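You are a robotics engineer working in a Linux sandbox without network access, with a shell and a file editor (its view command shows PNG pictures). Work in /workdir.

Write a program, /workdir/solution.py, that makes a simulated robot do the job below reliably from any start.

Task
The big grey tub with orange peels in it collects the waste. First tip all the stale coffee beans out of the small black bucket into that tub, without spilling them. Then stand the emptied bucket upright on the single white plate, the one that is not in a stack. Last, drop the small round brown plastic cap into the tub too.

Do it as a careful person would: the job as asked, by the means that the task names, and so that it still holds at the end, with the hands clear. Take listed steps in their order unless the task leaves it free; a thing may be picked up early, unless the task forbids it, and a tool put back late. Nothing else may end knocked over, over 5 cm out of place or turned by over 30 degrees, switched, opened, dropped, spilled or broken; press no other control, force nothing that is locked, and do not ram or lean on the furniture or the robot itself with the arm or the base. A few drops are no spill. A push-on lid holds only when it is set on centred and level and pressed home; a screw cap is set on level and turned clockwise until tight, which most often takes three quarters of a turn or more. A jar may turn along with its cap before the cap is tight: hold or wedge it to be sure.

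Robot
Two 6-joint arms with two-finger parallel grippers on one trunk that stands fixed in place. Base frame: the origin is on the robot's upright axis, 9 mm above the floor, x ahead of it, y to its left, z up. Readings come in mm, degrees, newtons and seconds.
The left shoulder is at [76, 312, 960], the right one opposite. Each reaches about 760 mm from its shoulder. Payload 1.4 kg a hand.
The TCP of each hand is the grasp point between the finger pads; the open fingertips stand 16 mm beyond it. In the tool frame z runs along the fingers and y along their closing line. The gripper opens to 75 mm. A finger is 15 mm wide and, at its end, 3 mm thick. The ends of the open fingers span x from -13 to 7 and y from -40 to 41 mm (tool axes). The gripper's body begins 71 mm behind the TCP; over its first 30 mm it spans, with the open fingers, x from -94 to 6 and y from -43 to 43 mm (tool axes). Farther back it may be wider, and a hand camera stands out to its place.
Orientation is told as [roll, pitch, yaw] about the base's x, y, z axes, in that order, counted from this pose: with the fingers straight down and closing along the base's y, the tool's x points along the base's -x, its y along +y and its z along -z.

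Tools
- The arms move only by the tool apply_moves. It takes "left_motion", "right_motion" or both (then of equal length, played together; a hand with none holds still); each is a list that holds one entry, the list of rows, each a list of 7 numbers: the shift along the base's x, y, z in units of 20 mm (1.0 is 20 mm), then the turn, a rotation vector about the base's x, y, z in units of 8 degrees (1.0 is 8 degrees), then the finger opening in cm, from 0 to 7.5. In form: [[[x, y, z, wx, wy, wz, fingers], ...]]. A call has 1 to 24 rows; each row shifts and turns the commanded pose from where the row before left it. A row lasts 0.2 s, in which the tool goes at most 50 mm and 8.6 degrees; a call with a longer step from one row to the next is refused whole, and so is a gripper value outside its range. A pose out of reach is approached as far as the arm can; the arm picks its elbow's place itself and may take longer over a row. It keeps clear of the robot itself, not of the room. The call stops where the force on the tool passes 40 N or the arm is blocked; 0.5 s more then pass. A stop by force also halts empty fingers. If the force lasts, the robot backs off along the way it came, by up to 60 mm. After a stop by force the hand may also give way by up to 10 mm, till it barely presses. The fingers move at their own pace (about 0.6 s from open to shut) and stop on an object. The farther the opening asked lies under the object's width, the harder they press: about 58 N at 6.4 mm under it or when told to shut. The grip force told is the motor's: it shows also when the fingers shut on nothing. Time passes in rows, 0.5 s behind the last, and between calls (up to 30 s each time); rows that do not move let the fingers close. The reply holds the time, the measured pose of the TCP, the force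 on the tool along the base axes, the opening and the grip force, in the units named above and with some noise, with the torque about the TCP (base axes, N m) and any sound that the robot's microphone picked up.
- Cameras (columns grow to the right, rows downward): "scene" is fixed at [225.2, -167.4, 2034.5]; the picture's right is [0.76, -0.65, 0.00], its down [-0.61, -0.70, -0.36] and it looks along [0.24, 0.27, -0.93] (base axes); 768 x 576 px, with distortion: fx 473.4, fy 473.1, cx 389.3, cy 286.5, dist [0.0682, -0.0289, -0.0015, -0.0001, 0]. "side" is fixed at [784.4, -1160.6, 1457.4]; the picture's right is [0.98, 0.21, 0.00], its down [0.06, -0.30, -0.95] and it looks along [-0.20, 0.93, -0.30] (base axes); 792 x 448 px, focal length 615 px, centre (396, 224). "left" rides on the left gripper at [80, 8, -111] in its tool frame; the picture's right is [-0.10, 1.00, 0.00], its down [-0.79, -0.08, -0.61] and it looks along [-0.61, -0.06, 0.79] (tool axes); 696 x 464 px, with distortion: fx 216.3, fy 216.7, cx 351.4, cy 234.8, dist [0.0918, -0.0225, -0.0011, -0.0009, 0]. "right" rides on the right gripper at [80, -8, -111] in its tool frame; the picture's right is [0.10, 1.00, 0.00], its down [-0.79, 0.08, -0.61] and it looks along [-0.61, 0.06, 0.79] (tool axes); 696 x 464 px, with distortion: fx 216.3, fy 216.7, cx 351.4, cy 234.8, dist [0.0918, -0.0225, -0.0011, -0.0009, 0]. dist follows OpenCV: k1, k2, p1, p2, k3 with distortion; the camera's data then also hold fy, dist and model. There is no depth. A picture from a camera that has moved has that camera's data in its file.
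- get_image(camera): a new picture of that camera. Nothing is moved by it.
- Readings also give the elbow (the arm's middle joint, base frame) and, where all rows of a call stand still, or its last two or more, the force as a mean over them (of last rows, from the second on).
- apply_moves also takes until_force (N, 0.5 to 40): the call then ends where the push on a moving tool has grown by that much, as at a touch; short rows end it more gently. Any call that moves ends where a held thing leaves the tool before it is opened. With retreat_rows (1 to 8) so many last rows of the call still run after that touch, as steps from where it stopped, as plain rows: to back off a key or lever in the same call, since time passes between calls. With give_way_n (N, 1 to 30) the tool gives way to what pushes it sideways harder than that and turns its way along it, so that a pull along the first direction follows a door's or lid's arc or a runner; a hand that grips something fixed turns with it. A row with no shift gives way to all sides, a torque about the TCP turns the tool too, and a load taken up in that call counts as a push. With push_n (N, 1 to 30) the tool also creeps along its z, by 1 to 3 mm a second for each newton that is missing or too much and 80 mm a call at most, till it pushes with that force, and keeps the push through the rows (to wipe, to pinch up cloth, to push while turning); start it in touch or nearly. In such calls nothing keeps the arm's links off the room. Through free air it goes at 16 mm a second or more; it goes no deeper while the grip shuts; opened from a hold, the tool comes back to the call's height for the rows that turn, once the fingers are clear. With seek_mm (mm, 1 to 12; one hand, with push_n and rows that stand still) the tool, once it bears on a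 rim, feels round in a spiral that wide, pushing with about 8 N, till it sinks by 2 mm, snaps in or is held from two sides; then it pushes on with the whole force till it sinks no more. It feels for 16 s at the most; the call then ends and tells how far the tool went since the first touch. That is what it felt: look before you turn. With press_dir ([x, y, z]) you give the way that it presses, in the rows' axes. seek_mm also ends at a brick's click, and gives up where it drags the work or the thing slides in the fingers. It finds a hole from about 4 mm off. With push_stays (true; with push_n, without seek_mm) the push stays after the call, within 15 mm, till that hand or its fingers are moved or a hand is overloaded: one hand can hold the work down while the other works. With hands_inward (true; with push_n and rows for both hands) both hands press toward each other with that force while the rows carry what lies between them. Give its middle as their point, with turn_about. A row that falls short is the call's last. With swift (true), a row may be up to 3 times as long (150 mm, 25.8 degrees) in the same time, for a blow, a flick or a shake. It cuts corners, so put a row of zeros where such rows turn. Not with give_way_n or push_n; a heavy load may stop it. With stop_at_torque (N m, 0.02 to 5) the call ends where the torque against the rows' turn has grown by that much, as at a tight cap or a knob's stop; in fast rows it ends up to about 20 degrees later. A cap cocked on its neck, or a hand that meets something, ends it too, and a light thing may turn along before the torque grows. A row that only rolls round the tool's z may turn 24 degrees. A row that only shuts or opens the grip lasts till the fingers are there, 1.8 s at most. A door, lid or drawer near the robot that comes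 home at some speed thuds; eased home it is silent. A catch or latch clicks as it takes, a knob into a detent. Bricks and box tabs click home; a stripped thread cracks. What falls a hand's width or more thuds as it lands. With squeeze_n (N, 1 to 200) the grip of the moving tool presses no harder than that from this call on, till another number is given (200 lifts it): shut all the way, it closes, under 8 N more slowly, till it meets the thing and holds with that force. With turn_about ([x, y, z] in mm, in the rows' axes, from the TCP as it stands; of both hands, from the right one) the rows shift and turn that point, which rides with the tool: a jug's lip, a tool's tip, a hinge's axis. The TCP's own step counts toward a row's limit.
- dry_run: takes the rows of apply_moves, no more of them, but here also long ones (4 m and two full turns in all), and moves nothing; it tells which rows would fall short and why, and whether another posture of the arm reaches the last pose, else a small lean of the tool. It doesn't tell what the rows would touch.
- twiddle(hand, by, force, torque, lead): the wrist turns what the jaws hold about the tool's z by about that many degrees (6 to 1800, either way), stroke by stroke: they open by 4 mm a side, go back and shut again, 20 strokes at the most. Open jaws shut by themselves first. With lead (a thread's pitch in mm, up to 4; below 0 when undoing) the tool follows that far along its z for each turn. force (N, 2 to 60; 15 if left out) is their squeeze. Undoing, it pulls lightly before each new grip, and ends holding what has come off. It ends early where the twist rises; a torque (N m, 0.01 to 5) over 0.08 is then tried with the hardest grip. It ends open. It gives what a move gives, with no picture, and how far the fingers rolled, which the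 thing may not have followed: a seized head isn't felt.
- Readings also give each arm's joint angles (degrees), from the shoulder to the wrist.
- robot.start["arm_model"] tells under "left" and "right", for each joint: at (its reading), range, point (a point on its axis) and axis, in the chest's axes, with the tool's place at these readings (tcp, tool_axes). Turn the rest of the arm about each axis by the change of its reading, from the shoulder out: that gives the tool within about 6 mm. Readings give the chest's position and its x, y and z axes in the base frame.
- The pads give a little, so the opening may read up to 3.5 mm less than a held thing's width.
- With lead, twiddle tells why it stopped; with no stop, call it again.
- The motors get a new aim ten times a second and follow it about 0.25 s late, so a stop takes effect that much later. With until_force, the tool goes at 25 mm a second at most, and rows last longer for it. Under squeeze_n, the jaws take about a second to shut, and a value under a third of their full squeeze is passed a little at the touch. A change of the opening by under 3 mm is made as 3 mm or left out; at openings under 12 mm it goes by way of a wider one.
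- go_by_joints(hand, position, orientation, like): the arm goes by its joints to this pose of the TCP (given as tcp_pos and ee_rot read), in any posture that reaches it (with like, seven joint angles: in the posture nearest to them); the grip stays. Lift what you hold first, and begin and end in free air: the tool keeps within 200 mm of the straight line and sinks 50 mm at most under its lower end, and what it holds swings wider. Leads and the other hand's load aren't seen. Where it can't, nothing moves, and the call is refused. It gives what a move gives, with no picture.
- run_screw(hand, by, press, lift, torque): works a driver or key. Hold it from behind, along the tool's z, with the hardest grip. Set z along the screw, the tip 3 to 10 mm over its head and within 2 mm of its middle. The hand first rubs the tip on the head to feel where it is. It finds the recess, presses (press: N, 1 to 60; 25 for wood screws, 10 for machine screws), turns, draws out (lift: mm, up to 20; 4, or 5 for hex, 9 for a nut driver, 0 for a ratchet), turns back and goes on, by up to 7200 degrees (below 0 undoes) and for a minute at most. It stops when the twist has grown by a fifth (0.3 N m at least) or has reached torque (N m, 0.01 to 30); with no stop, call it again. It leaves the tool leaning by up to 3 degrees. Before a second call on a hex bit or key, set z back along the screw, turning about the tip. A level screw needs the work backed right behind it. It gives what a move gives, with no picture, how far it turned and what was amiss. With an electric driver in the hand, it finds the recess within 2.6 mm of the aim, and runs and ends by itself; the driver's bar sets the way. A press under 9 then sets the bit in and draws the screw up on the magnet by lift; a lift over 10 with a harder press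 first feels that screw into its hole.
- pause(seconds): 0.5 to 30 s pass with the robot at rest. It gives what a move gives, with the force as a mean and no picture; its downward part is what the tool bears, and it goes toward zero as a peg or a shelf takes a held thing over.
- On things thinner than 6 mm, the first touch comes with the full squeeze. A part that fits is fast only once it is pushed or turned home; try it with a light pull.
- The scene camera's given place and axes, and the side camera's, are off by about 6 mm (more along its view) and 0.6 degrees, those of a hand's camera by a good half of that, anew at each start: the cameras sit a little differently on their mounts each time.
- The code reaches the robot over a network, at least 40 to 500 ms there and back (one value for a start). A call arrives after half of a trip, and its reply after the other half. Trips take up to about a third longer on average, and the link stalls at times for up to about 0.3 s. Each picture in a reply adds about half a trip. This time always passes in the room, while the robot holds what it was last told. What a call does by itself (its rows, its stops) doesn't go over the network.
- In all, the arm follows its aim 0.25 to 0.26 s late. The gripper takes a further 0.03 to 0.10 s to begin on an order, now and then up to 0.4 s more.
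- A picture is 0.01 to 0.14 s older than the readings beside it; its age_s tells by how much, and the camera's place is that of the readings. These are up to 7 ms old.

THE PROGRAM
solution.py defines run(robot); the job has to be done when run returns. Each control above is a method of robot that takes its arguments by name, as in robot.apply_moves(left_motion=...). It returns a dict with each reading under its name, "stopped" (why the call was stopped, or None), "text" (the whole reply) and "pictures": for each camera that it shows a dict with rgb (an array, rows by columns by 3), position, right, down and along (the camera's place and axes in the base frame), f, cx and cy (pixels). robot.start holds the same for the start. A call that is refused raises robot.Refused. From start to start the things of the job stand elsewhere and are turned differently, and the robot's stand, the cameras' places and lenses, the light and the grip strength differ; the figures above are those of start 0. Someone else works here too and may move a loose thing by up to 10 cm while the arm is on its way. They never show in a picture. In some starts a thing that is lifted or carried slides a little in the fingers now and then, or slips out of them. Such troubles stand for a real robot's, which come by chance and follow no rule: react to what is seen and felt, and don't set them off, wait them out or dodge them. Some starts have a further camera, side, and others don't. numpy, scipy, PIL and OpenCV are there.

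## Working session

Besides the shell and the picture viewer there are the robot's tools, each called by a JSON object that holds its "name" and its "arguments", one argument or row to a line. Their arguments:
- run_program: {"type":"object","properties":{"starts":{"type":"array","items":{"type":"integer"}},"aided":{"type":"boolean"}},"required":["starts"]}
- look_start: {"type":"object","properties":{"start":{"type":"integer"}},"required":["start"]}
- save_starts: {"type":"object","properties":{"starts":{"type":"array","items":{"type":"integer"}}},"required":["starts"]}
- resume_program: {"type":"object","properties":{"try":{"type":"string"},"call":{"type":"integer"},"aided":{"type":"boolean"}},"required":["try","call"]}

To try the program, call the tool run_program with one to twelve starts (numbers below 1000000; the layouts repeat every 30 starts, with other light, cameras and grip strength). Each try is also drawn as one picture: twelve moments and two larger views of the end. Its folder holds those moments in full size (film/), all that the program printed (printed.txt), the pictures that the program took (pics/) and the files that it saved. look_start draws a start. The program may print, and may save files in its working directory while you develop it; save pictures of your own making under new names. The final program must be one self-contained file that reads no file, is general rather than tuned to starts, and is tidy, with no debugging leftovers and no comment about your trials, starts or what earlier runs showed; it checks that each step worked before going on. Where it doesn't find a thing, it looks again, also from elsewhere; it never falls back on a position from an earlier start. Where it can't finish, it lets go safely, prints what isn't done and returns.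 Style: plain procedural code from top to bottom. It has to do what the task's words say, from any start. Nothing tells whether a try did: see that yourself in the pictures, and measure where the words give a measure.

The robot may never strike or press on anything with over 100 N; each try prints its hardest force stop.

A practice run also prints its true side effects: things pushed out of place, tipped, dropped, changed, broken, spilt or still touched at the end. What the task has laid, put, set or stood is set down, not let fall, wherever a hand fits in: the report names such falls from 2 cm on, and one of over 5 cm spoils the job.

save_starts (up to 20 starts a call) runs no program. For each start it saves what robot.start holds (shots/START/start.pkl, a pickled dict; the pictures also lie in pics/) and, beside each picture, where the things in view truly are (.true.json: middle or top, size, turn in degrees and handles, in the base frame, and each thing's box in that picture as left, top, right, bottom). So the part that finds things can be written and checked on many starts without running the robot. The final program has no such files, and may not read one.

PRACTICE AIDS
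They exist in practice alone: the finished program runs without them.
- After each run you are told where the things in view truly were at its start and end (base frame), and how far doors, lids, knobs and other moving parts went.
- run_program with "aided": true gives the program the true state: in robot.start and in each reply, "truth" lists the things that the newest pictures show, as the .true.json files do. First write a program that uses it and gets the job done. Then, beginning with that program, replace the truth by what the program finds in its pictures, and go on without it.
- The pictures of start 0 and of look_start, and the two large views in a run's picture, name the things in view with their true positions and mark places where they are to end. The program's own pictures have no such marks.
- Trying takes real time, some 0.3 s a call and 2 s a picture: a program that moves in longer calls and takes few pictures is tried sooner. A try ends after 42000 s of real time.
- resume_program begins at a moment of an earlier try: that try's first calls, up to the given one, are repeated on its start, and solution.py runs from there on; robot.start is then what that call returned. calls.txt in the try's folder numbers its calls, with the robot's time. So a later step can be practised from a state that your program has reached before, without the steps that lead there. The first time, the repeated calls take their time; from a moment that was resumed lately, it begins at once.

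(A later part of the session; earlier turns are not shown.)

{"name": "run_program", "arguments": {
  "starts": [600,603,605,608,610,613,615,618,620,623,625,628]
}}

```text
start 600: the program ran to its end; ended at 204 s after 110 calls; force stops 0; side effects: none; picture: runs/032_start600/film.png
truly, at the start (base frame, mm): table bin middle [611.0, 59.0, 935.0], turned 104.0 degrees; bussing tub middle [620.0, 341.0, 956.0], turned 179.0 degrees; breakfast plate middle [512.0, -237.0, 888.0], turned 86.0 degrees; lid middle [436.0, 53.0, 885.0], turned 89.0 degrees; squeezed orange peel middle [525.0, 352.0, 895.0], turned -101.0 degrees; clean bench fourth drawer middle [541.0, -572.0, 743.0], slid to 0.0 (shut 0.0, open 350.0); water-spotted glass middle [694.0, -288.0, 920.0], turned 89.0 degrees; clean bench third drawer middle [548.0, -22.0, 743.0], slid to 0.0 (shut 0.0, open 350.0); juice glass middle [696.0, -198.0, 920.0], turned 89.0 degrees; squeezed orange peel middle [619.0, 321.0, 895.0], turned -141.0 degrees; glass polisher switch middle [666.0, -534.0, 935.0], turned to -11.0 degrees (shut -11.0, open 11.0); clean bench second drawer middle [555.0, 528.0, 743.0], slid to 0.0 (shut 0.0, open 350.0)
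truly, at the end (base frame, mm): table bin middle [512.0, -233.0, 944.0], turned 60.0 degrees; bussing tub middle [620.0, 341.0, 956.0], turned 179.0 degrees; breakfast plate middle [512.0, -237.0, 888.0], turned 86.0 degrees; lid middle [677.0, 319.0, 897.0], turned 36.0 degrees; squeezed orange peel middle [525.0, 352.0, 895.0], turned -101.0 degrees
truly, parts that move: clean bench fourth drawer slides from 0 (shut) to 350 (open) mm: 0 at the start, 0 to 0 on the way, 0 at the end; clean bench third drawer slides from 0 (shut) to 350 (open) mm: 0 at the start, 0 to 0 on the way, 0 at the end; glass polisher switch turns from -11 (shut) to 11 (open) degrees: -11 at the start, -11 to -11 on the way, -11 at the end; clean bench second drawer slides from 0 (shut) to 350 (open) mm: 0 at the start, 0 to 0 on the way, 0 at the end; polisher brush turns from 0 (shut) to 360 (open) degrees: 0 at the start, 0 to 0 on the way, 0 at the end
Done.

start 603: the program ran to its end; ended at 207 s after 102 calls; force stops 0; side effects: none; picture: runs/032_start603/film.png
truly, at the start (base frame, mm): table bin middle [660.0, 77.0, 942.0], turned -166.0 degrees; bussing tub middle [631.0, 360.0, 963.0], turned -176.0 degrees; breakfast plate middle [601.0, -175.0, 895.0], turned -176.0 degrees; lid middle [471.0, 59.0, 892.0], turned 94.0 degrees; squeezed orange peel middle [536.0, 364.0, 902.0], turned -96.0 degrees; clean bench fourth drawer middle [623.0, -513.0, 750.0], slid to 0.0 (shut 0.0, open 350.0); squeezed orange peel middle [632.0, 340.0, 902.0], turned -136.0 degrees; clean bench second drawer middle [549.0, 584.0, 750.0], slid to 0.0 (shut 0.0, open 350.0)
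truly, at the end (base frame, mm): table bin middle [595.0, -176.0, 951.0], turned 156.0 degrees; bussing tub middle [631.0, 360.0, 963.0], turned -176.0 degrees; breakfast plate middle [601.0, -175.0, 895.0], turned -176.0 degrees; lid middle [663.0, 376.0, 914.0], turned 112.0 degrees; squeezed orange peel middle [536.0, 364.0, 902.0], turned -96.0 degrees
truly, parts that move: clean bench fourth drawer slides from 0 (shut) to 350 (open) mm: 0 at the start, 0 to 0 on the way, 0 at the end; clean bench second drawer slides from 0 (shut) to 350 (open) mm: 0 at the start, 0 to 0 on the way, 0 at the end; clean bench third drawer slides from 0 (shut) to 350 (open) mm: 0 at the start, 0 to 0 on the way, 0 at the end; glass polisher switch turns from -11 (shut) to 11 (open) degrees: -11 at the start, -11 to -11 on the way, -11 at the end; polisher brush turns from 0 (shut) to 360 (open) degrees: 0 at the start, 0 to 0 on the way, 0 at the end
Done.

start 605: the program ran to its end; ended at 200 s after 110 calls; force stops 0; side effects: none; picture: runs/032_start605/film.png
truly, at the start (base frame, mm): table bin middle [590.0, -9.0, 936.0], turned -89.0 degrees; bussing tub middle [594.0, 390.0, 957.0], turned -71.0 degrees; breakfast plate middle [506.0, -291.0, 889.0], turned 36.0 degrees; lid middle [457.0, 32.0, 886.0], turned 94.0 degrees; squeezed orange peel middle [615.0, 297.0, 896.0], turned 9.0 degrees; clean bench third drawer middle [566.0, 92.0, 745.0], slid to 0.0 (shut 0.0, open 350.0); squeezed orange peel middle [553.0, 476.0, 896.0], turned -71.0 degrees; squeezed orange peel middle [613.0, 396.0, 896.0], turned -31.0 degrees; clean bench fourth drawer middle [604.0, -457.0, 745.0], slid to 0.0 (shut 0.0, open 350.0); glass polisher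 switch middle [726.0, -408.0, 936.0], turned to -11.0 degrees (shut -11.0, open 11.0); water-spotted glass middle [734.0, -161.0, 922.0], turned 94.0 degrees
truly, at the end (base frame, mm): table bin middle [504.0, -286.0, 945.0], turned -121.0 degrees; bussing tub middle [594.0, 390.0, 957.0], turned -71.0 degrees; breakfast plate middle [506.0, -291.0, 889.0], turned 36.0 degrees; lid middle [683.0, 399.0, 890.0], turned 158.0 degrees; squeezed orange peel middle [553.0, 476.0, 896.0], turned -71.0 degrees
truly, parts that move: clean bench third drawer slides from 0 (shut) to 350 (open) mm: 0 at the start, 0 to 0 on the way, 0 at the end; clean bench fourth drawer slides from 0 (shut) to 350 (open) mm: 0 at the start, 0 to 0 on the way, 0 at the end; glass polisher switch turns from -11 (shut) to 11 (open) degrees: -11 at the start, -11 to -11 on the way, -11 at the end; dishwasher switch turns from -11 (shut) to 11 (open) degrees: -11 at the start, -11 to -11 on the way, -11 at the end; eighth double wall unit light button slides from 0 (shut) to 2 (open) mm: -0 at the start, -0 to -0 on the way, -0 at the end; polisher brush turns from 0 (shut) to 360 (open) degrees: 0 at the start, 0 to 0 on the way, 0 at the end; clean bench second drawer slides from 0 (shut) to 350 (open) mm: 0 at the start, 0 to 0 on the way, 0 at the end
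Done.

start 608: the program ran to its end; ended at 209 s after 108 calls; force stops 0; side effects: none; picture: runs/032_start608/film.png
truly, at the start (base frame, mm): table bin middle [616.0, -82.0, 933.0], turned 100.0 degrees; bussing tub middle [679.0, 252.0, 954.0], turned 177.0 degrees; breakfast plate middle [576.0, -358.0, 886.0], turned 81.0 degrees; lid middle [490.0, -103.0, 883.0], turned 89.0 degrees; squeezed orange peel middle [585.0, 268.0, 893.0], turned -103.0 degrees; squeezed orange peel middle [678.0, 232.0, 893.0], turned -143.0 degrees; clean bench third drawer middle [603.0, -69.0, 741.0], slid to 0.0 (shut 0.0, open 350.0); clean bench second drawer middle [613.0, 480.0, 741.0], slid to 0.0 (shut 0.0, open 350.0); water-spotted glass middle [749.0, -336.0, 918.0], turned 89.0 degrees; juice glass middle [750.0, -246.0, 918.0], turned 89.0 degrees
truly, at the end (base frame, mm): table bin middle [581.0, -357.0, 942.0], turned 57.0 degrees; bussing tub middle [679.0, 252.0, 954.0], turned 177.0 degrees; breakfast plate middle [576.0, -358.0, 886.0], turned 81.0 degrees; lid middle [674.0, 256.0, 910.0], turned 126.0 degrees
truly, parts that move: clean bench third drawer slides from 0 (shut) to 350 (open) mm: 0 at the start, 0 to 0 on the way, 0 at the end; clean bench second drawer slides from 0 (shut) to 350 (open) mm: 0 at the start, 0 to 0 on the way, 0 at the end; glass polisher switch turns from -11 (shut) to 11 (open) degrees: -11 at the start, -11 to -11 on the way, -11 at the end; polisher brush turns from 0 (shut) to 360 (open) degrees: 0 at the start, 0 to 0 on the way, 0 at the end
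Done.

start 610: the program ran to its end; ended at 233 s after 127 calls; force stops 0; side effects: none; picture: runs/032_start610/film.png
truly, at the start (base frame, mm): table bin middle [589.0, -2.0, 937.0], turned 91.0 degrees; bussing tub middle [524.0, 274.0, 958.0], turned -177.0 degrees; breakfast plate middle [458.0, -309.0, 889.0], turned 19.0 degrees; lid middle [439.0, -6.0, 887.0], turned 91.0 degrees; squeezed orange peel middle [429.0, 280.0, 896.0], turned -97.0 degrees; clean bench third drawer middle [553.0, -59.0, 745.0], slid to 0.0 (shut 0.0, open 350.0); squeezed orange peel middle [525.0, 254.0, 896.0], turned -137.0 degrees; water-spotted glass middle [709.0, -319.0, 922.0], turned 91.0 degrees; juice glass middle [707.0, -229.0, 922.0], turned 91.0 degrees; clean bench second drawer middle [540.0, 491.0, 745.0], slid to 0.0 (shut 0.0, open 350.0); clean bench fourth drawer middle [566.0, -609.0, 745.0], slid to 0.0 (shut 0.0, open 350.0); squeezed orange peel middle [619.0, 289.0, 896.0], turned -177.0 degrees
truly, at the end (base frame, mm): table bin middle [466.0, -306.0, 945.0], turned 51.0 degrees; bussing tub middle [524.0, 274.0, 958.0], turned -177.0 degrees; breakfast plate middle [458.0, -309.0, 889.0], turned 19.0 degrees; lid middle [558.0, 298.0, 905.0], turned 102.0 degrees; squeezed orange peel middle [429.0, 280.0, 896.0], turned -97.0 degrees
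truly, parts that move: clean bench third drawer slides from 0 (shut) to 350 (open) mm: 0 at the start, 0 to 0 on the way, 0 at the end; clean bench second drawer slides from 0 (shut) to 350 (open) mm: 0 at the start, 0 to 0 on the way, 0 at the end; clean bench fourth drawer slides from 0 (shut) to 350 (open) mm: 0 at the start, 0 to 0 on the way, 0 at the end; eighth double wall unit light button slides from 0 (shut) to 2 (open) mm: -0 at the start, -0 to -0 on the way, -0 at the end; polisher brush turns from 0 (shut) to 360 (open) degrees: 0 at the start, 0 to 0 on the way, 0 at the end; glass polisher switch turns from -11 (shut) to 11 (open) degrees: -11 at the start, -11 to -11 on the way, -11 at the end
Setback: the bucket has slid toward the fingertips
Setback: stopped in row 6 (left hand): the held thing left the tool; the commanded pose is now the measured one
Done.

start 613: the program ran to its end; ended at 245 s after 117 calls; force stops 0; side effects: none; picture: runs/032_start613/film.png
truly, at the start (base frame, mm): table bin middle [586.0, 31.0, 940.0], turned 98.0 degrees; bussing tub middle [644.0, 324.0, 961.0], turned -178.0 degrees; breakfast plate middle [551.0, -226.0, 893.0], turned -16.0 degrees; lid middle [473.0, 28.0, 890.0], turned 92.0 degrees; squeezed orange peel middle [549.0, 331.0, 900.0], turned -98.0 degrees; clean bench third drawer middle [588.0, -25.0, 749.0], slid to 0.0 (shut 0.0, open 350.0); clean bench fourth drawer middle [605.0, -575.0, 749.0], slid to 0.0 (shut 0.0, open 350.0); clean bench second drawer middle [571.0, 525.0, 749.0], slid to 0.0 (shut 0.0, open 350.0); water-spotted glass middle [746.0, -284.0, 926.0], turned 92.0 degrees; squeezed orange peel middle [645.0, 304.0, 900.0], turned -138.0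 degrees; juice glass middle [743.0, -194.0, 926.0], turned 92.0 degrees
truly, at the end (base frame, mm): table bin middle [562.0, -219.0, 949.0], turned 62.0 degrees; bussing tub middle [644.0, 324.0, 961.0], turned -178.0 degrees; breakfast plate middle [551.0, -226.0, 893.0], turned -16.0 degrees; lid middle [672.0, 310.0, 920.0], turned 127.0 degrees; squeezed orange peel middle [549.0, 331.0, 900.0], turned -98.0 degrees
truly, parts that move: clean bench third drawer slides from 0 (shut) to 350 (open) mm: 0 at the start, 0 to 0 on the way, 0 at the end; clean bench fourth drawer slides from 0 (shut) to 350 (open) mm: 0 at the start, 0 to 0 on the way, 0 at the end; clean bench second drawer slides from 0 (shut) to 350 (open) mm: 0 at the start, 0 to 0 on the way, 0 at the end; glass polisher switch turns from -11 (shut) to 11 (open) degrees: -11 at the start, -11 to -11 on the way, -11 at the end; polisher brush turns from 0 (shut) to 360 (open) degrees: 0 at the start, 0 to 0 on the way, 0 at the end
Setback: the bucket is no longer where it was
Done.

start 615: the program ran to its end; ended at 213 s after 110 calls; force stops 0; side effects: none; picture: runs/032_start615/film.png
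truly, at the start (base frame, mm): table bin middle [619.0, -35.0, 931.0], turned -179.0 degrees; bussing tub middle [659.0, 306.0, 952.0], turned 178.0 degrees; breakfast plate middle [543.0, -300.0, 884.0], turned -60.0 degrees; lid middle [469.0, 22.0, 881.0], turned 88.0 degrees; squeezed orange peel middle [564.0, 319.0, 891.0], turned -102.0 degrees; clean bench third drawer middle [579.0, -51.0, 740.0], slid to 0.0 (shut 0.0, open 350.0); water-spotted glass middle [720.0, -320.0, 917.0], turned 88.0 degrees; clean bench fourth drawer middle [560.0, -600.0, 740.0], slid to 0.0 (shut 0.0, open 350.0); juice glass middle [723.0, -230.0, 917.0], turned 88.0 degrees
truly, at the end (base frame, mm): table bin middle [548.0, -296.0, 940.0], turned 149.0 degrees; bussing tub middle [659.0, 306.0, 952.0], turned 178.0 degrees; breakfast plate middle [543.0, -300.0, 884.0], turned -60.0 degrees; lid middle [682.0, 320.0, 904.0], turned 119.0 degrees
truly, parts that move: clean bench third drawer slides from 0 (shut) to 350 (open) mm: 0 at the start, 0 to 0 on the way, 0 at the end; clean bench fourth drawer slides from 0 (shut) to 350 (open) mm: 0 at the start, 0 to 0 on the way, 0 at the end; glass polisher switch turns from -11 (shut) to 11 (open) degrees: -11 at the start, -11 to -11 on the way, -11 at the end; polisher brush turns from 0 (shut) to 360 (open) degrees: 0 at the start, 0 to 0 on the way, 0 at the end; clean bench second drawer slides from 0 (shut) to 350 (open) mm: 0 at the start, 0 to 0 on the way, 0 at the end
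Done.

start 618: the program ran to its end; ended at 276 s after 139 calls; force stops 0; side effects: none; picture: runs/032_start618/film.png
truly, at the start (base frame, mm): table bin middle [634.0, -93.0, 945.0], turned 12.0 degrees; bussing tub middle [644.0, 237.0, 966.0], turned -175.0 degrees; breakfast plate middle [480.0, -327.0, 897.0], turned -145.0 degrees; lid middle [502.0, -69.0, 895.0], turned 85.0 degrees; clean bench third drawer middle [576.0, -70.0, 753.0], slid to 0.0 (shut 0.0, open 350.0); water-spotted glass middle [704.0, -346.0, 930.0], turned 85.0 degrees; squeezed orange peel middle [549.0, 240.0, 904.0], turned -95.0 degrees; juice glass middle [711.0, -256.0, 930.0], turned 85.0 degrees; clean bench fourth drawer middle [531.0, -618.0, 753.0], slid to 0.0 (shut 0.0, open 350.0)
truly, at the end (base frame, mm): table bin middle [479.0, -319.0, 953.0], turned -39.0 degrees; bussing tub middle [644.0, 237.0, 966.0], turned -175.0 degrees; breakfast plate middle [480.0, -327.0, 897.0], turned -145.0 degrees; lid middle [662.0, 248.0, 920.0], turned 99.0 degrees
truly, parts that move: clean bench third drawer slides from 0 (shut) to 350 (open) mm: 0 at the start, 0 to 0 on the way, 0 at the end; clean bench fourth drawer slides from 0 (shut) to 350 (open) mm: 0 at the start, 0 to 0 on the way, 0 at the end; glass polisher switch turns from -11 (shut) to 11 (open) degrees: -11 at the start, -11 to -11 on the way, -11 at the end; polisher brush turns from 0 (shut) to 360 (open) degrees: 0 at the start, 0 to 0 on the way, 0 at the end; clean bench second drawer slides from 0 (shut) to 350 (open) mm: 0 at the start, 0 to 0 on the way, 0 at the end
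Done.

start 620: the program ran to its end; ended at 257 s after 137 calls; force stops 0; side effects: none; picture: runs/032_start620/film.png
truly, at the start (base frame, mm): table bin middle [634.0, -47.0, 937.0], turned 78.0 degrees; bussing tub middle [661.0, 227.0, 958.0], turned 174.0 degrees; breakfast plate middle [511.0, -294.0, 889.0], turned -68.0 degrees; lid middle [450.0, -42.0, 887.0], turned 84.0 degrees; squeezed orange peel middle [567.0, 247.0, 896.0], turned -106.0 degrees; clean bench third drawer middle [557.0, -104.0, 745.0], slid to 0.0 (shut 0.0, open 350.0); clean bench second drawer middle [617.0, 443.0, 745.0], slid to 0.0 (shut 0.0, open 350.0); water-spotted glass middle [677.0, -382.0, 922.0], turned 84.0 degrees; juice glass middle [687.0, -293.0, 922.0], turned 84.0 degrees; squeezed orange peel middle [658.0, 207.0, 896.0], turned -146.0 degrees; clean bench fourth drawer middle [497.0, -650.0, 745.0], slid to 0.0 (shut 0.0, open 350.0)
truly, at the end (base frame, mm): table bin middle [515.0, -287.0, 945.0], turned 57.0 degrees; bussing tub middle [661.0, 227.0, 958.0], turned 174.0 degrees; breakfast plate middle [511.0, -294.0, 889.0], turned -68.0 degrees; lid middle [699.0, 225.0, 910.0], turned 114.0 degrees
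truly, parts that move: clean bench third drawer slides from 0 (shut) to 350 (open) mm: 0 at the start, 0 to 0 on the way, 0 at the end; clean bench second drawer slides from 0 (shut) to 350 (open) mm: 0 at the start, 0 to 0 on the way, 0 at the end; clean bench fourth drawer slides from 0 (shut) to 350 (open) mm: 0 at the start, 0 to 0 on the way, 0 at the end; glass polisher switch turns from -11 (shut) to 11 (open) degrees: -11 at the start, -11 to -11 on the way, -11 at the end; polisher brush turns from 0 (shut) to 360 (open) degrees: 0 at the start, 0 to 0 on the way, 0 at the end
Done.

start 623: the program ran to its end; ended at 206 s after 113 calls; force stops 0; side effects: none; picture: runs/032_start623/film.png
truly, at the start (base frame, mm): table bin middle [605.0, 153.0, 936.0], turned 95.0 degrees; bussing tub middle [608.0, 445.0, 957.0], turned -175.0 degrees; breakfast plate middle [504.0, -145.0, 888.0], turned -54.0 degrees; lid middle [455.0, 140.0, 886.0], turned 95.0 degrees; squeezed orange peel middle [513.0, 446.0, 895.0], turned -95.0 degrees; clean bench fourth drawer middle [626.0, -484.0, 744.0], slid to 0.0 (shut 0.0, open 350.0); water-spotted glass middle [750.0, -186.0, 921.0], turned 95.0 degrees; glass polisher switch middle [747.0, -433.0, 936.0], turned to -11.0 degrees (shut -11.0, open 11.0); squeezed orange peel middle [610.0, 425.0, 895.0], turned -135.0 degrees; juice glass middle [741.0, -96.0, 921.0], turned 95.0 degrees; clean bench third drawer middle [576.0, 63.0, 744.0], slid to 0.0 (shut 0.0, open 350.0); clean bench second drawer middle [526.0, 611.0, 744.0], slid to 0.0 (shut 0.0, open 350.0)
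truly, at the end (base frame, mm): table bin middle [503.0, -149.0, 944.0], turned 72.0 degrees; bussing tub middle [608.0, 445.0, 957.0], turned -175.0 degrees; breakfast plate middle [504.0, -145.0, 888.0], turned -54.0 degrees; lid middle [624.0, 464.0, 907.0], turned 145.0 degrees; squeezed orange peel middle [513.0, 446.0, 895.0], turned -95.0 degrees
truly, parts that move: clean bench fourth drawer slides from 0 (shut) to 350 (open) mm: 0 at the start, 0 to 0 on the way, 0 at the end; glass polisher switch turns from -11 (shut) to 11 (open) degrees: -11 at the start, -11 to -11 on the way, -11 at the end; clean bench third drawer slides from 0 (shut) to 350 (open) mm: 0 at the start, 0 to 0 on the way, 0 at the end; clean bench second drawer slides from 0 (shut) to 350 (open) mm: 0 at the start, 0 to 0 on the way, 0 at the end; polisher brush turns from 0 (shut) to 360 (open) degrees: 0 at the start, 0 to 0 on the way, 0 at the end
Done.

start 625: the program ran to its end; ended at 201 s after 116 calls; force stops 0; side effects: none; picture: runs/032_start625/film.png
truly, at the start (base frame, mm): table bin middle [663.0, 12.0, 936.0], turned -86.0 degrees; bussing tub middle [584.0, 342.0, 957.0], turned -170.0 degrees; breakfast plate middle [498.0, -260.0, 888.0], turned 61.0 degrees; lid middle [505.0, 22.0, 886.0], turned 91.0 degrees; squeezed orange peel middle [489.0, 335.0, 895.0], turned -90.0 degrees; clean bench fourth drawer middle [595.0, -522.0, 744.0], slid to 0.0 (shut 0.0, open 350.0); squeezed orange peel middle [588.0, 323.0, 895.0], turned -130.0 degrees; water-spotted glass middle [740.0, -233.0, 921.0], turned 91.0 degrees
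truly, at the end (base frame, mm): table bin middle [502.0, -261.0, 944.0], turned -135.0 degrees; bussing tub middle [584.0, 342.0, 957.0], turned -170.0 degrees; breakfast plate middle [498.0, -260.0, 888.0], turned 61.0 degrees; lid middle [615.0, 335.0, 909.0], turned 129.0 degrees; squeezed orange peel middle [489.0, 335.0, 895.0], turned -90.0 degrees
truly, parts that move: clean bench fourth drawer slides from 0 (shut) to 350 (open) mm: 0 at the start, 0 to 0 on the way, 0 at the end; clean bench third drawer slides from 0 (shut) to 350 (open) mm: 0 at the start, 0 to 0 on the way, 0 at the end; glass polisher switch turns from -11 (shut) to 11 (open) degrees: -11 at the start, -11 to -11 on the way, -11 at the end; polisher brush turns from 0 (shut) to 360 (open) degrees: 0 at the start, 0 to 0 on the way, 0 at the end
Done.

start 628: the program ran to its end; ended at 194 s after 105 calls; force stops 0; side effects: none; picture: runs/032_start628/film.png
truly, at the start (base frame, mm): table bin middle [585.0, -36.0, 937.0], turned -77.0 degrees; bussing tub middle [626.0, 344.0, 958.0], turned -10.0 degrees; breakfast plate middle [437.0, -303.0, 890.0], turned 77.0 degrees; lid middle [428.0, 37.0, 887.0], turned 83.0 degrees; squeezed orange peel middle [531.0, 351.0, 897.0], turned -10.0 degrees; squeezed orange peel middle [630.0, 364.0, 897.0], turned 30.0 degrees; glass polisher switch middle [599.0, -538.0, 937.0], turned to -11.0 degrees (shut -11.0, open 11.0); clean bench fourth drawer middle [470.0, -563.0, 746.0], slid to 0.0 (shut 0.0, open 350.0); squeezed orange peel middle [718.0, 318.0, 897.0], turned 70.0 degrees
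truly, at the end (base frame, mm): table bin middle [435.0, -301.0, 946.0], turned -98.0 degrees; bussing tub middle [626.0, 344.0, 958.0], turned -10.0 degrees; breakfast plate middle [437.0, -303.0, 890.0], turned 77.0 degrees; lid middle [695.0, 240.0, 897.0], turned -14.0 degrees; squeezed orange peel middle [531.0, 351.0, 897.0], turned -10.0 degrees; glass polisher switch middle [599.0, -538.0, 937.0], turned to -11.0 degrees (shut -11.0, open 11.0)
truly, parts that move: glass polisher switch turns from -11 (shut) to 11 (open) degrees: -11 at the start, -11 to -11 on the way, -11 at the end; clean bench fourth drawer slides from 0 (shut) to 350 (open) mm: 0 at the start, 0 to 0 on the way, 0 at the end; clean bench third drawer slides from 0 (shut) to 350 (open) mm: 0 at the start, 0 to 0 on the way, 0 at the end; eighth double wall unit light button slides from 0 (shut) to 2 (open) mm: -0 at the start, -0 to -0 on the way, -0 at the end; polisher brush turns from 0 (shut) to 360 (open) degrees: 0 at the start, 0 to 0 on the way, 0 at the end; clean bench second drawer slides from 0 (shut) to 350 (open) mm: 0 at the start, 0 to 0 on the way, 0 at the end
Done.
```

```bash
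cd /workdir && cat inside.py stray.py; python3 inside.py 032 && cp v/a.jpg v/b.jpg; python3 stray.py 032
```

```text
import glob,sys
from util import *
LOG=[]
exec(open('src/a_head.py').read());exec(open('src/b_scene.py').read())
T=[]
for d in sorted(glob.glob('runs/%s*'%sys.argv[1])):
    fs=sorted(glob.glob(d+'/pics/*_scene.png'))
    if len(fs)<4: continue
    P=[]
    for f in (fs[0],fs[-1]):
        c=loadpic(f);b=find_bucket(c,880.)
        u,v=proj(c,b-[0,0,40]).astype(int)
        im=c['rgb'][v-38:v+38,u-38:u+38,::-1].astype(np.float32)
        P.append(cv2.resize(gam(np.clip(im*3.5,0,255),.6),None,fx=2,fy=2,interpolation=cv2.INTER_CUBIC))
    im=np.hstack(P);cv2.putText(im,d[5:],(2,12),0,.45,(0,0,255),1);T.append(im)
while len(T)%5:T.append(T[0]*0)
cv2.imwrite('v/a.jpg',np.vstack([np.hstack(T[i:i+5]) for i in range(0,len(T),5)]))
import glob,sys
from util import *
LOG=[]
exec(open('src/a_head.py').read());exec(open('src/b_scene.py').read())
T=[]
for d in sorted(glob.glob('runs/%s*'%sys.argv[1])):
    fs=sorted(glob.glob(d+'/pics/*_scene.png'))
    if len(fs)<4: continue
    a,b=loadpic(fs[1]),loadpic(fs[-1])
    tub=find_tub(b,880.)
    ra,pts,seen=top_view(a,885.,2.);rb=top_view(b,885.,2.)[0]
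    df=cv2.GaussianBlur(lightness(rb)-lightness(ra),(0,0),1.)
    bh=cv2.morphologyEx(df,cv2.MORPH_BLACKHAT,np.ones((11,11)))
    out=(tub_gap(tub,sight_line(b,pts,1040.))>-15)&seen
    n,lab,st,cen=cv2.connectedComponentsWithStats((bh>.2).astype(np.uint8))
    c=[cen[i].astype(int) for i in range(1,n) if 4<=st[i,4]<=60 and max(st[i,2:4])<=10 and out[int(cen[i][1]),int(cen[i][0])] and abs(np.median(df[max(0,int(cen[i][1])-9):int(cen[i][1])+9,max(0,int(cen[i][0])-9):int(cen[i][0])+9]))<.15]
    print(d[5:],[pts[v,u][:2].tolist() for u,v in c])
    for u,v in c:
        x,y=proj(b,pts[v,u]).astype(int)
        im=np.hstack([cv2.resize(cv2.getRectSubPix(gam(k['rgb'][:,:,::-1],.7),(40,40),(float(x),float(y))),None,fx=2.5,fy=2.5) for k in (a,b)]);cv2.putText(im,d[5:],(2,12),0,.4,(0,0,255),1);T.append(im)
while len(T)%7:T.append(T[0]*0)
if T: cv2.imwrite('v/a.jpg',np.vstack([np.hstack(T[i:i+7]) for i in range(0,len(T),7)]))
032_start600 [[202.0, 652.0], [216.0, 672.0], [228.0, 646.0], [242.0, 720.0]]
032_start603 []
032_start605 [[260.0, 554.0], [282.0, 648.0]]
032_start608 []
032_start610 []
032_start613 [[214.0, 586.0]]
032_start615 [[202.0, 730.0], [200.0, 770.0], [230.0, 702.0], [246.0, 718.0], [246.0, 778.0]]
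032_start618 []
032_start620 [[216.0, 140.0]]
032_start623 [[202.0, 520.0], [202.0, 614.0], [216.0, 570.0]]
032_start625 []
032_start628 [[214.0, 510.0], [220.0, 490.0], [238.0, 486.0], [270.0, 532.0], [282.0, 552.0], [282.0, 564.0]]
```

View /workdir/v/b.jpg

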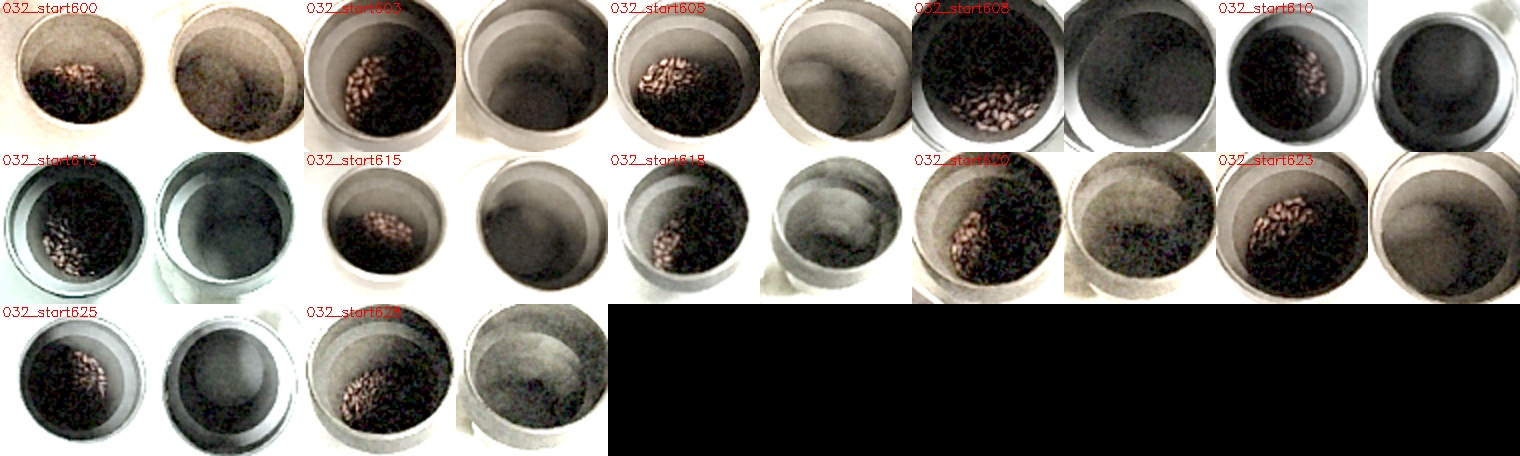

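View /workdir/v/a.jpg

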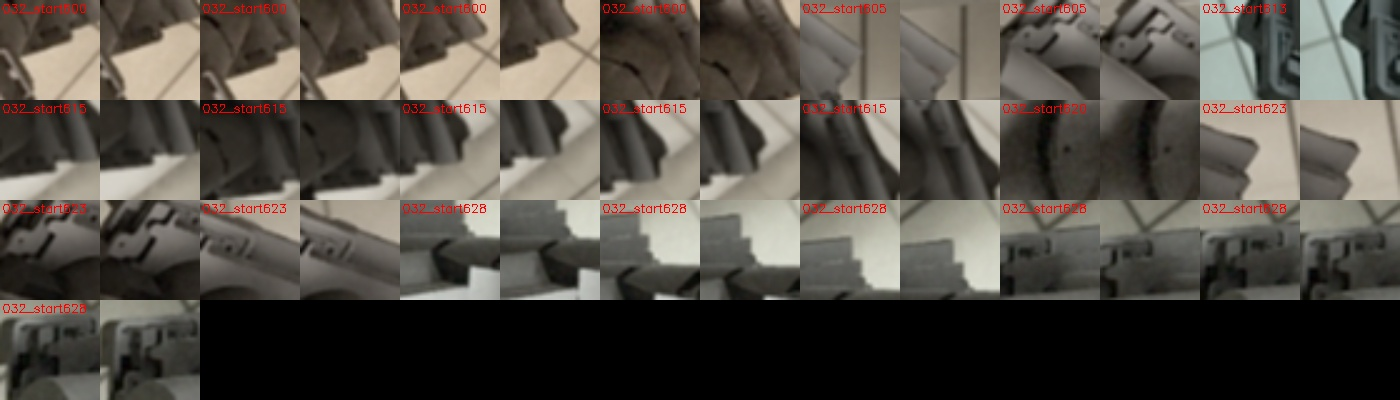

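View /workdir/runs/032_start610/film.png

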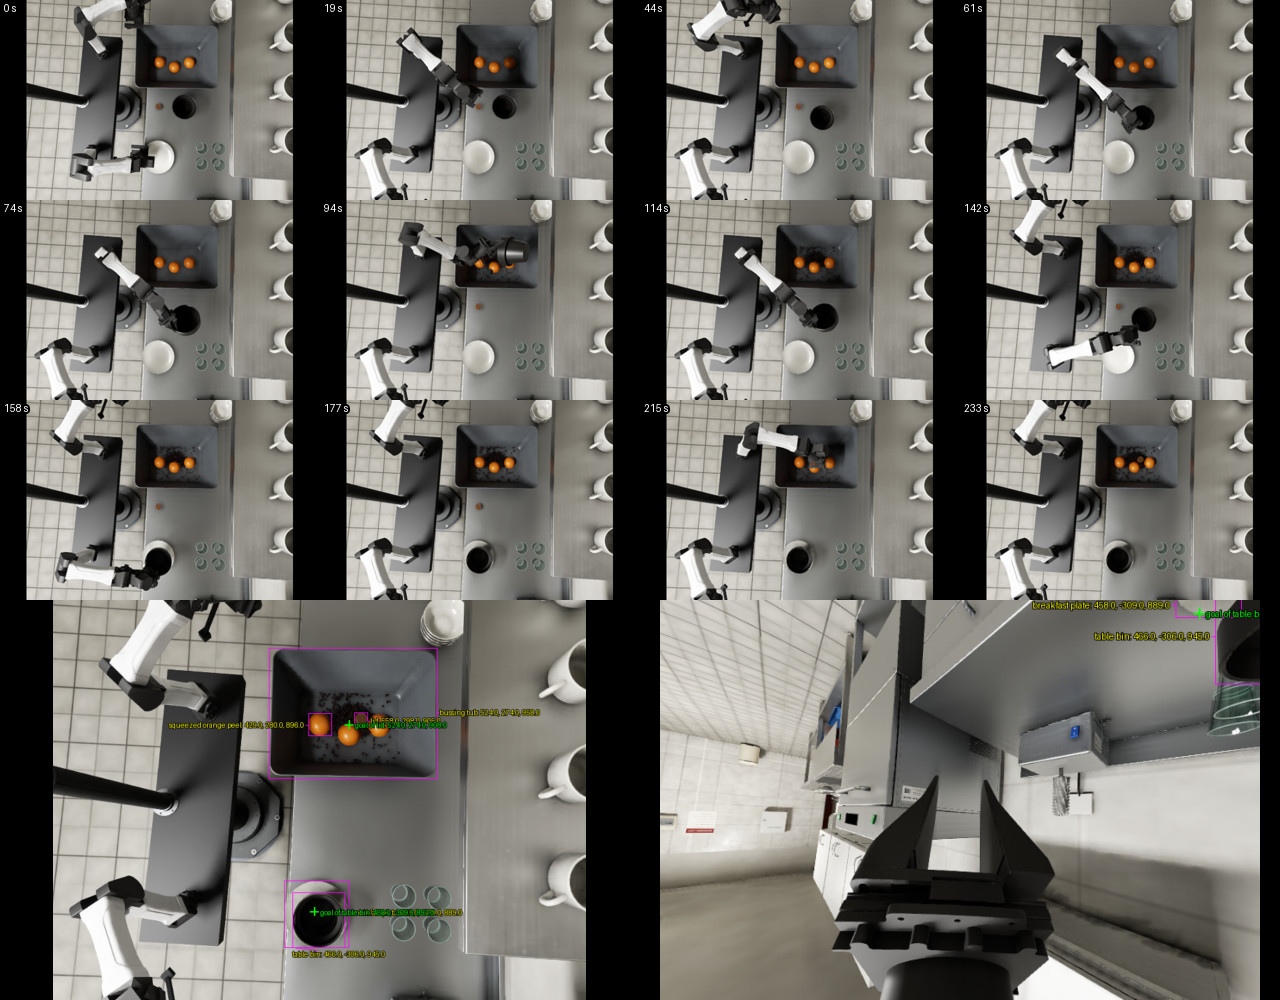

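```bash
cd /workdir && head -50 runs/032_start610/calls.txt | cut -c1-220; ls runs/032_start610/pics/*.png | xargs -n1 basename | tr '\n' ' '
```

```text
1 3.2 s apply_moves
2 5.3 s apply_moves
3 9.5 s apply_moves
4 9.7 s get_image
5 18.8 s apply_moves
6 20.0 s apply_moves
7 20.1 s get_image
8 22.8 s apply_moves
9 23.0 s get_image
10 25.1 s apply_moves
11 25.3 s get_image
12 26.9 s apply_moves
13 27.7 s apply_moves
14 28.6 s apply_moves
15 28.7 s get_image
16 30.1 s apply_moves
17 31.6 s apply_moves
18 33.0 s apply_moves
19 33.1 s get_image
20 35.8 s apply_moves
21 37.3 s apply_moves
22 38.5 s apply_moves
23 44.0 s apply_moves
24 45.5 s apply_moves
25 45.6 s get_image
26 54.6 s apply_moves
27 55.8 s apply_moves
28 56.0 s get_image
29 58.5 s apply_moves
30 58.7 s get_image
31 60.7 s apply_moves
32 60.8 s get_image
33 62.5 s apply_moves
34 63.3 s apply_moves
35 64.3 s apply_moves
36 65.2 s apply_moves
37 66.1 s apply_moves
38 66.2 s get_image
39 67.6 s apply_moves
40 69.1 s apply_moves
41 70.3 s apply_moves
42 70.4 s get_image
43 73.8 s apply_moves
44 73.9 s get_image
45 74.6 s get_image
46 81.8 s apply_moves
47 81.9 s get_image
48 85.8 s apply_moves
49 89.1 s apply_moves
50 91.9 s apply_moves
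000_left.png 000_right.png 000_scene.png 000_side.png 005_scene.png 009_left.png 011_left.png 014_left.png 018_scene.png 022_left.png 030_scene.png 034_left.png 036_left.png 039_left.png 046_scene.png 050_left.png 053_left.png 054_scene.png 057_left.png 070_left.png 071_scene.png 087_scene.png 090_right.png 092_right.png 094_right.png 099_scene.png 102_right.png 106_right.png 107_scene.png 121_scene.png 126_left.png 128_left.png 139_scene.png 151_scene.png 
```

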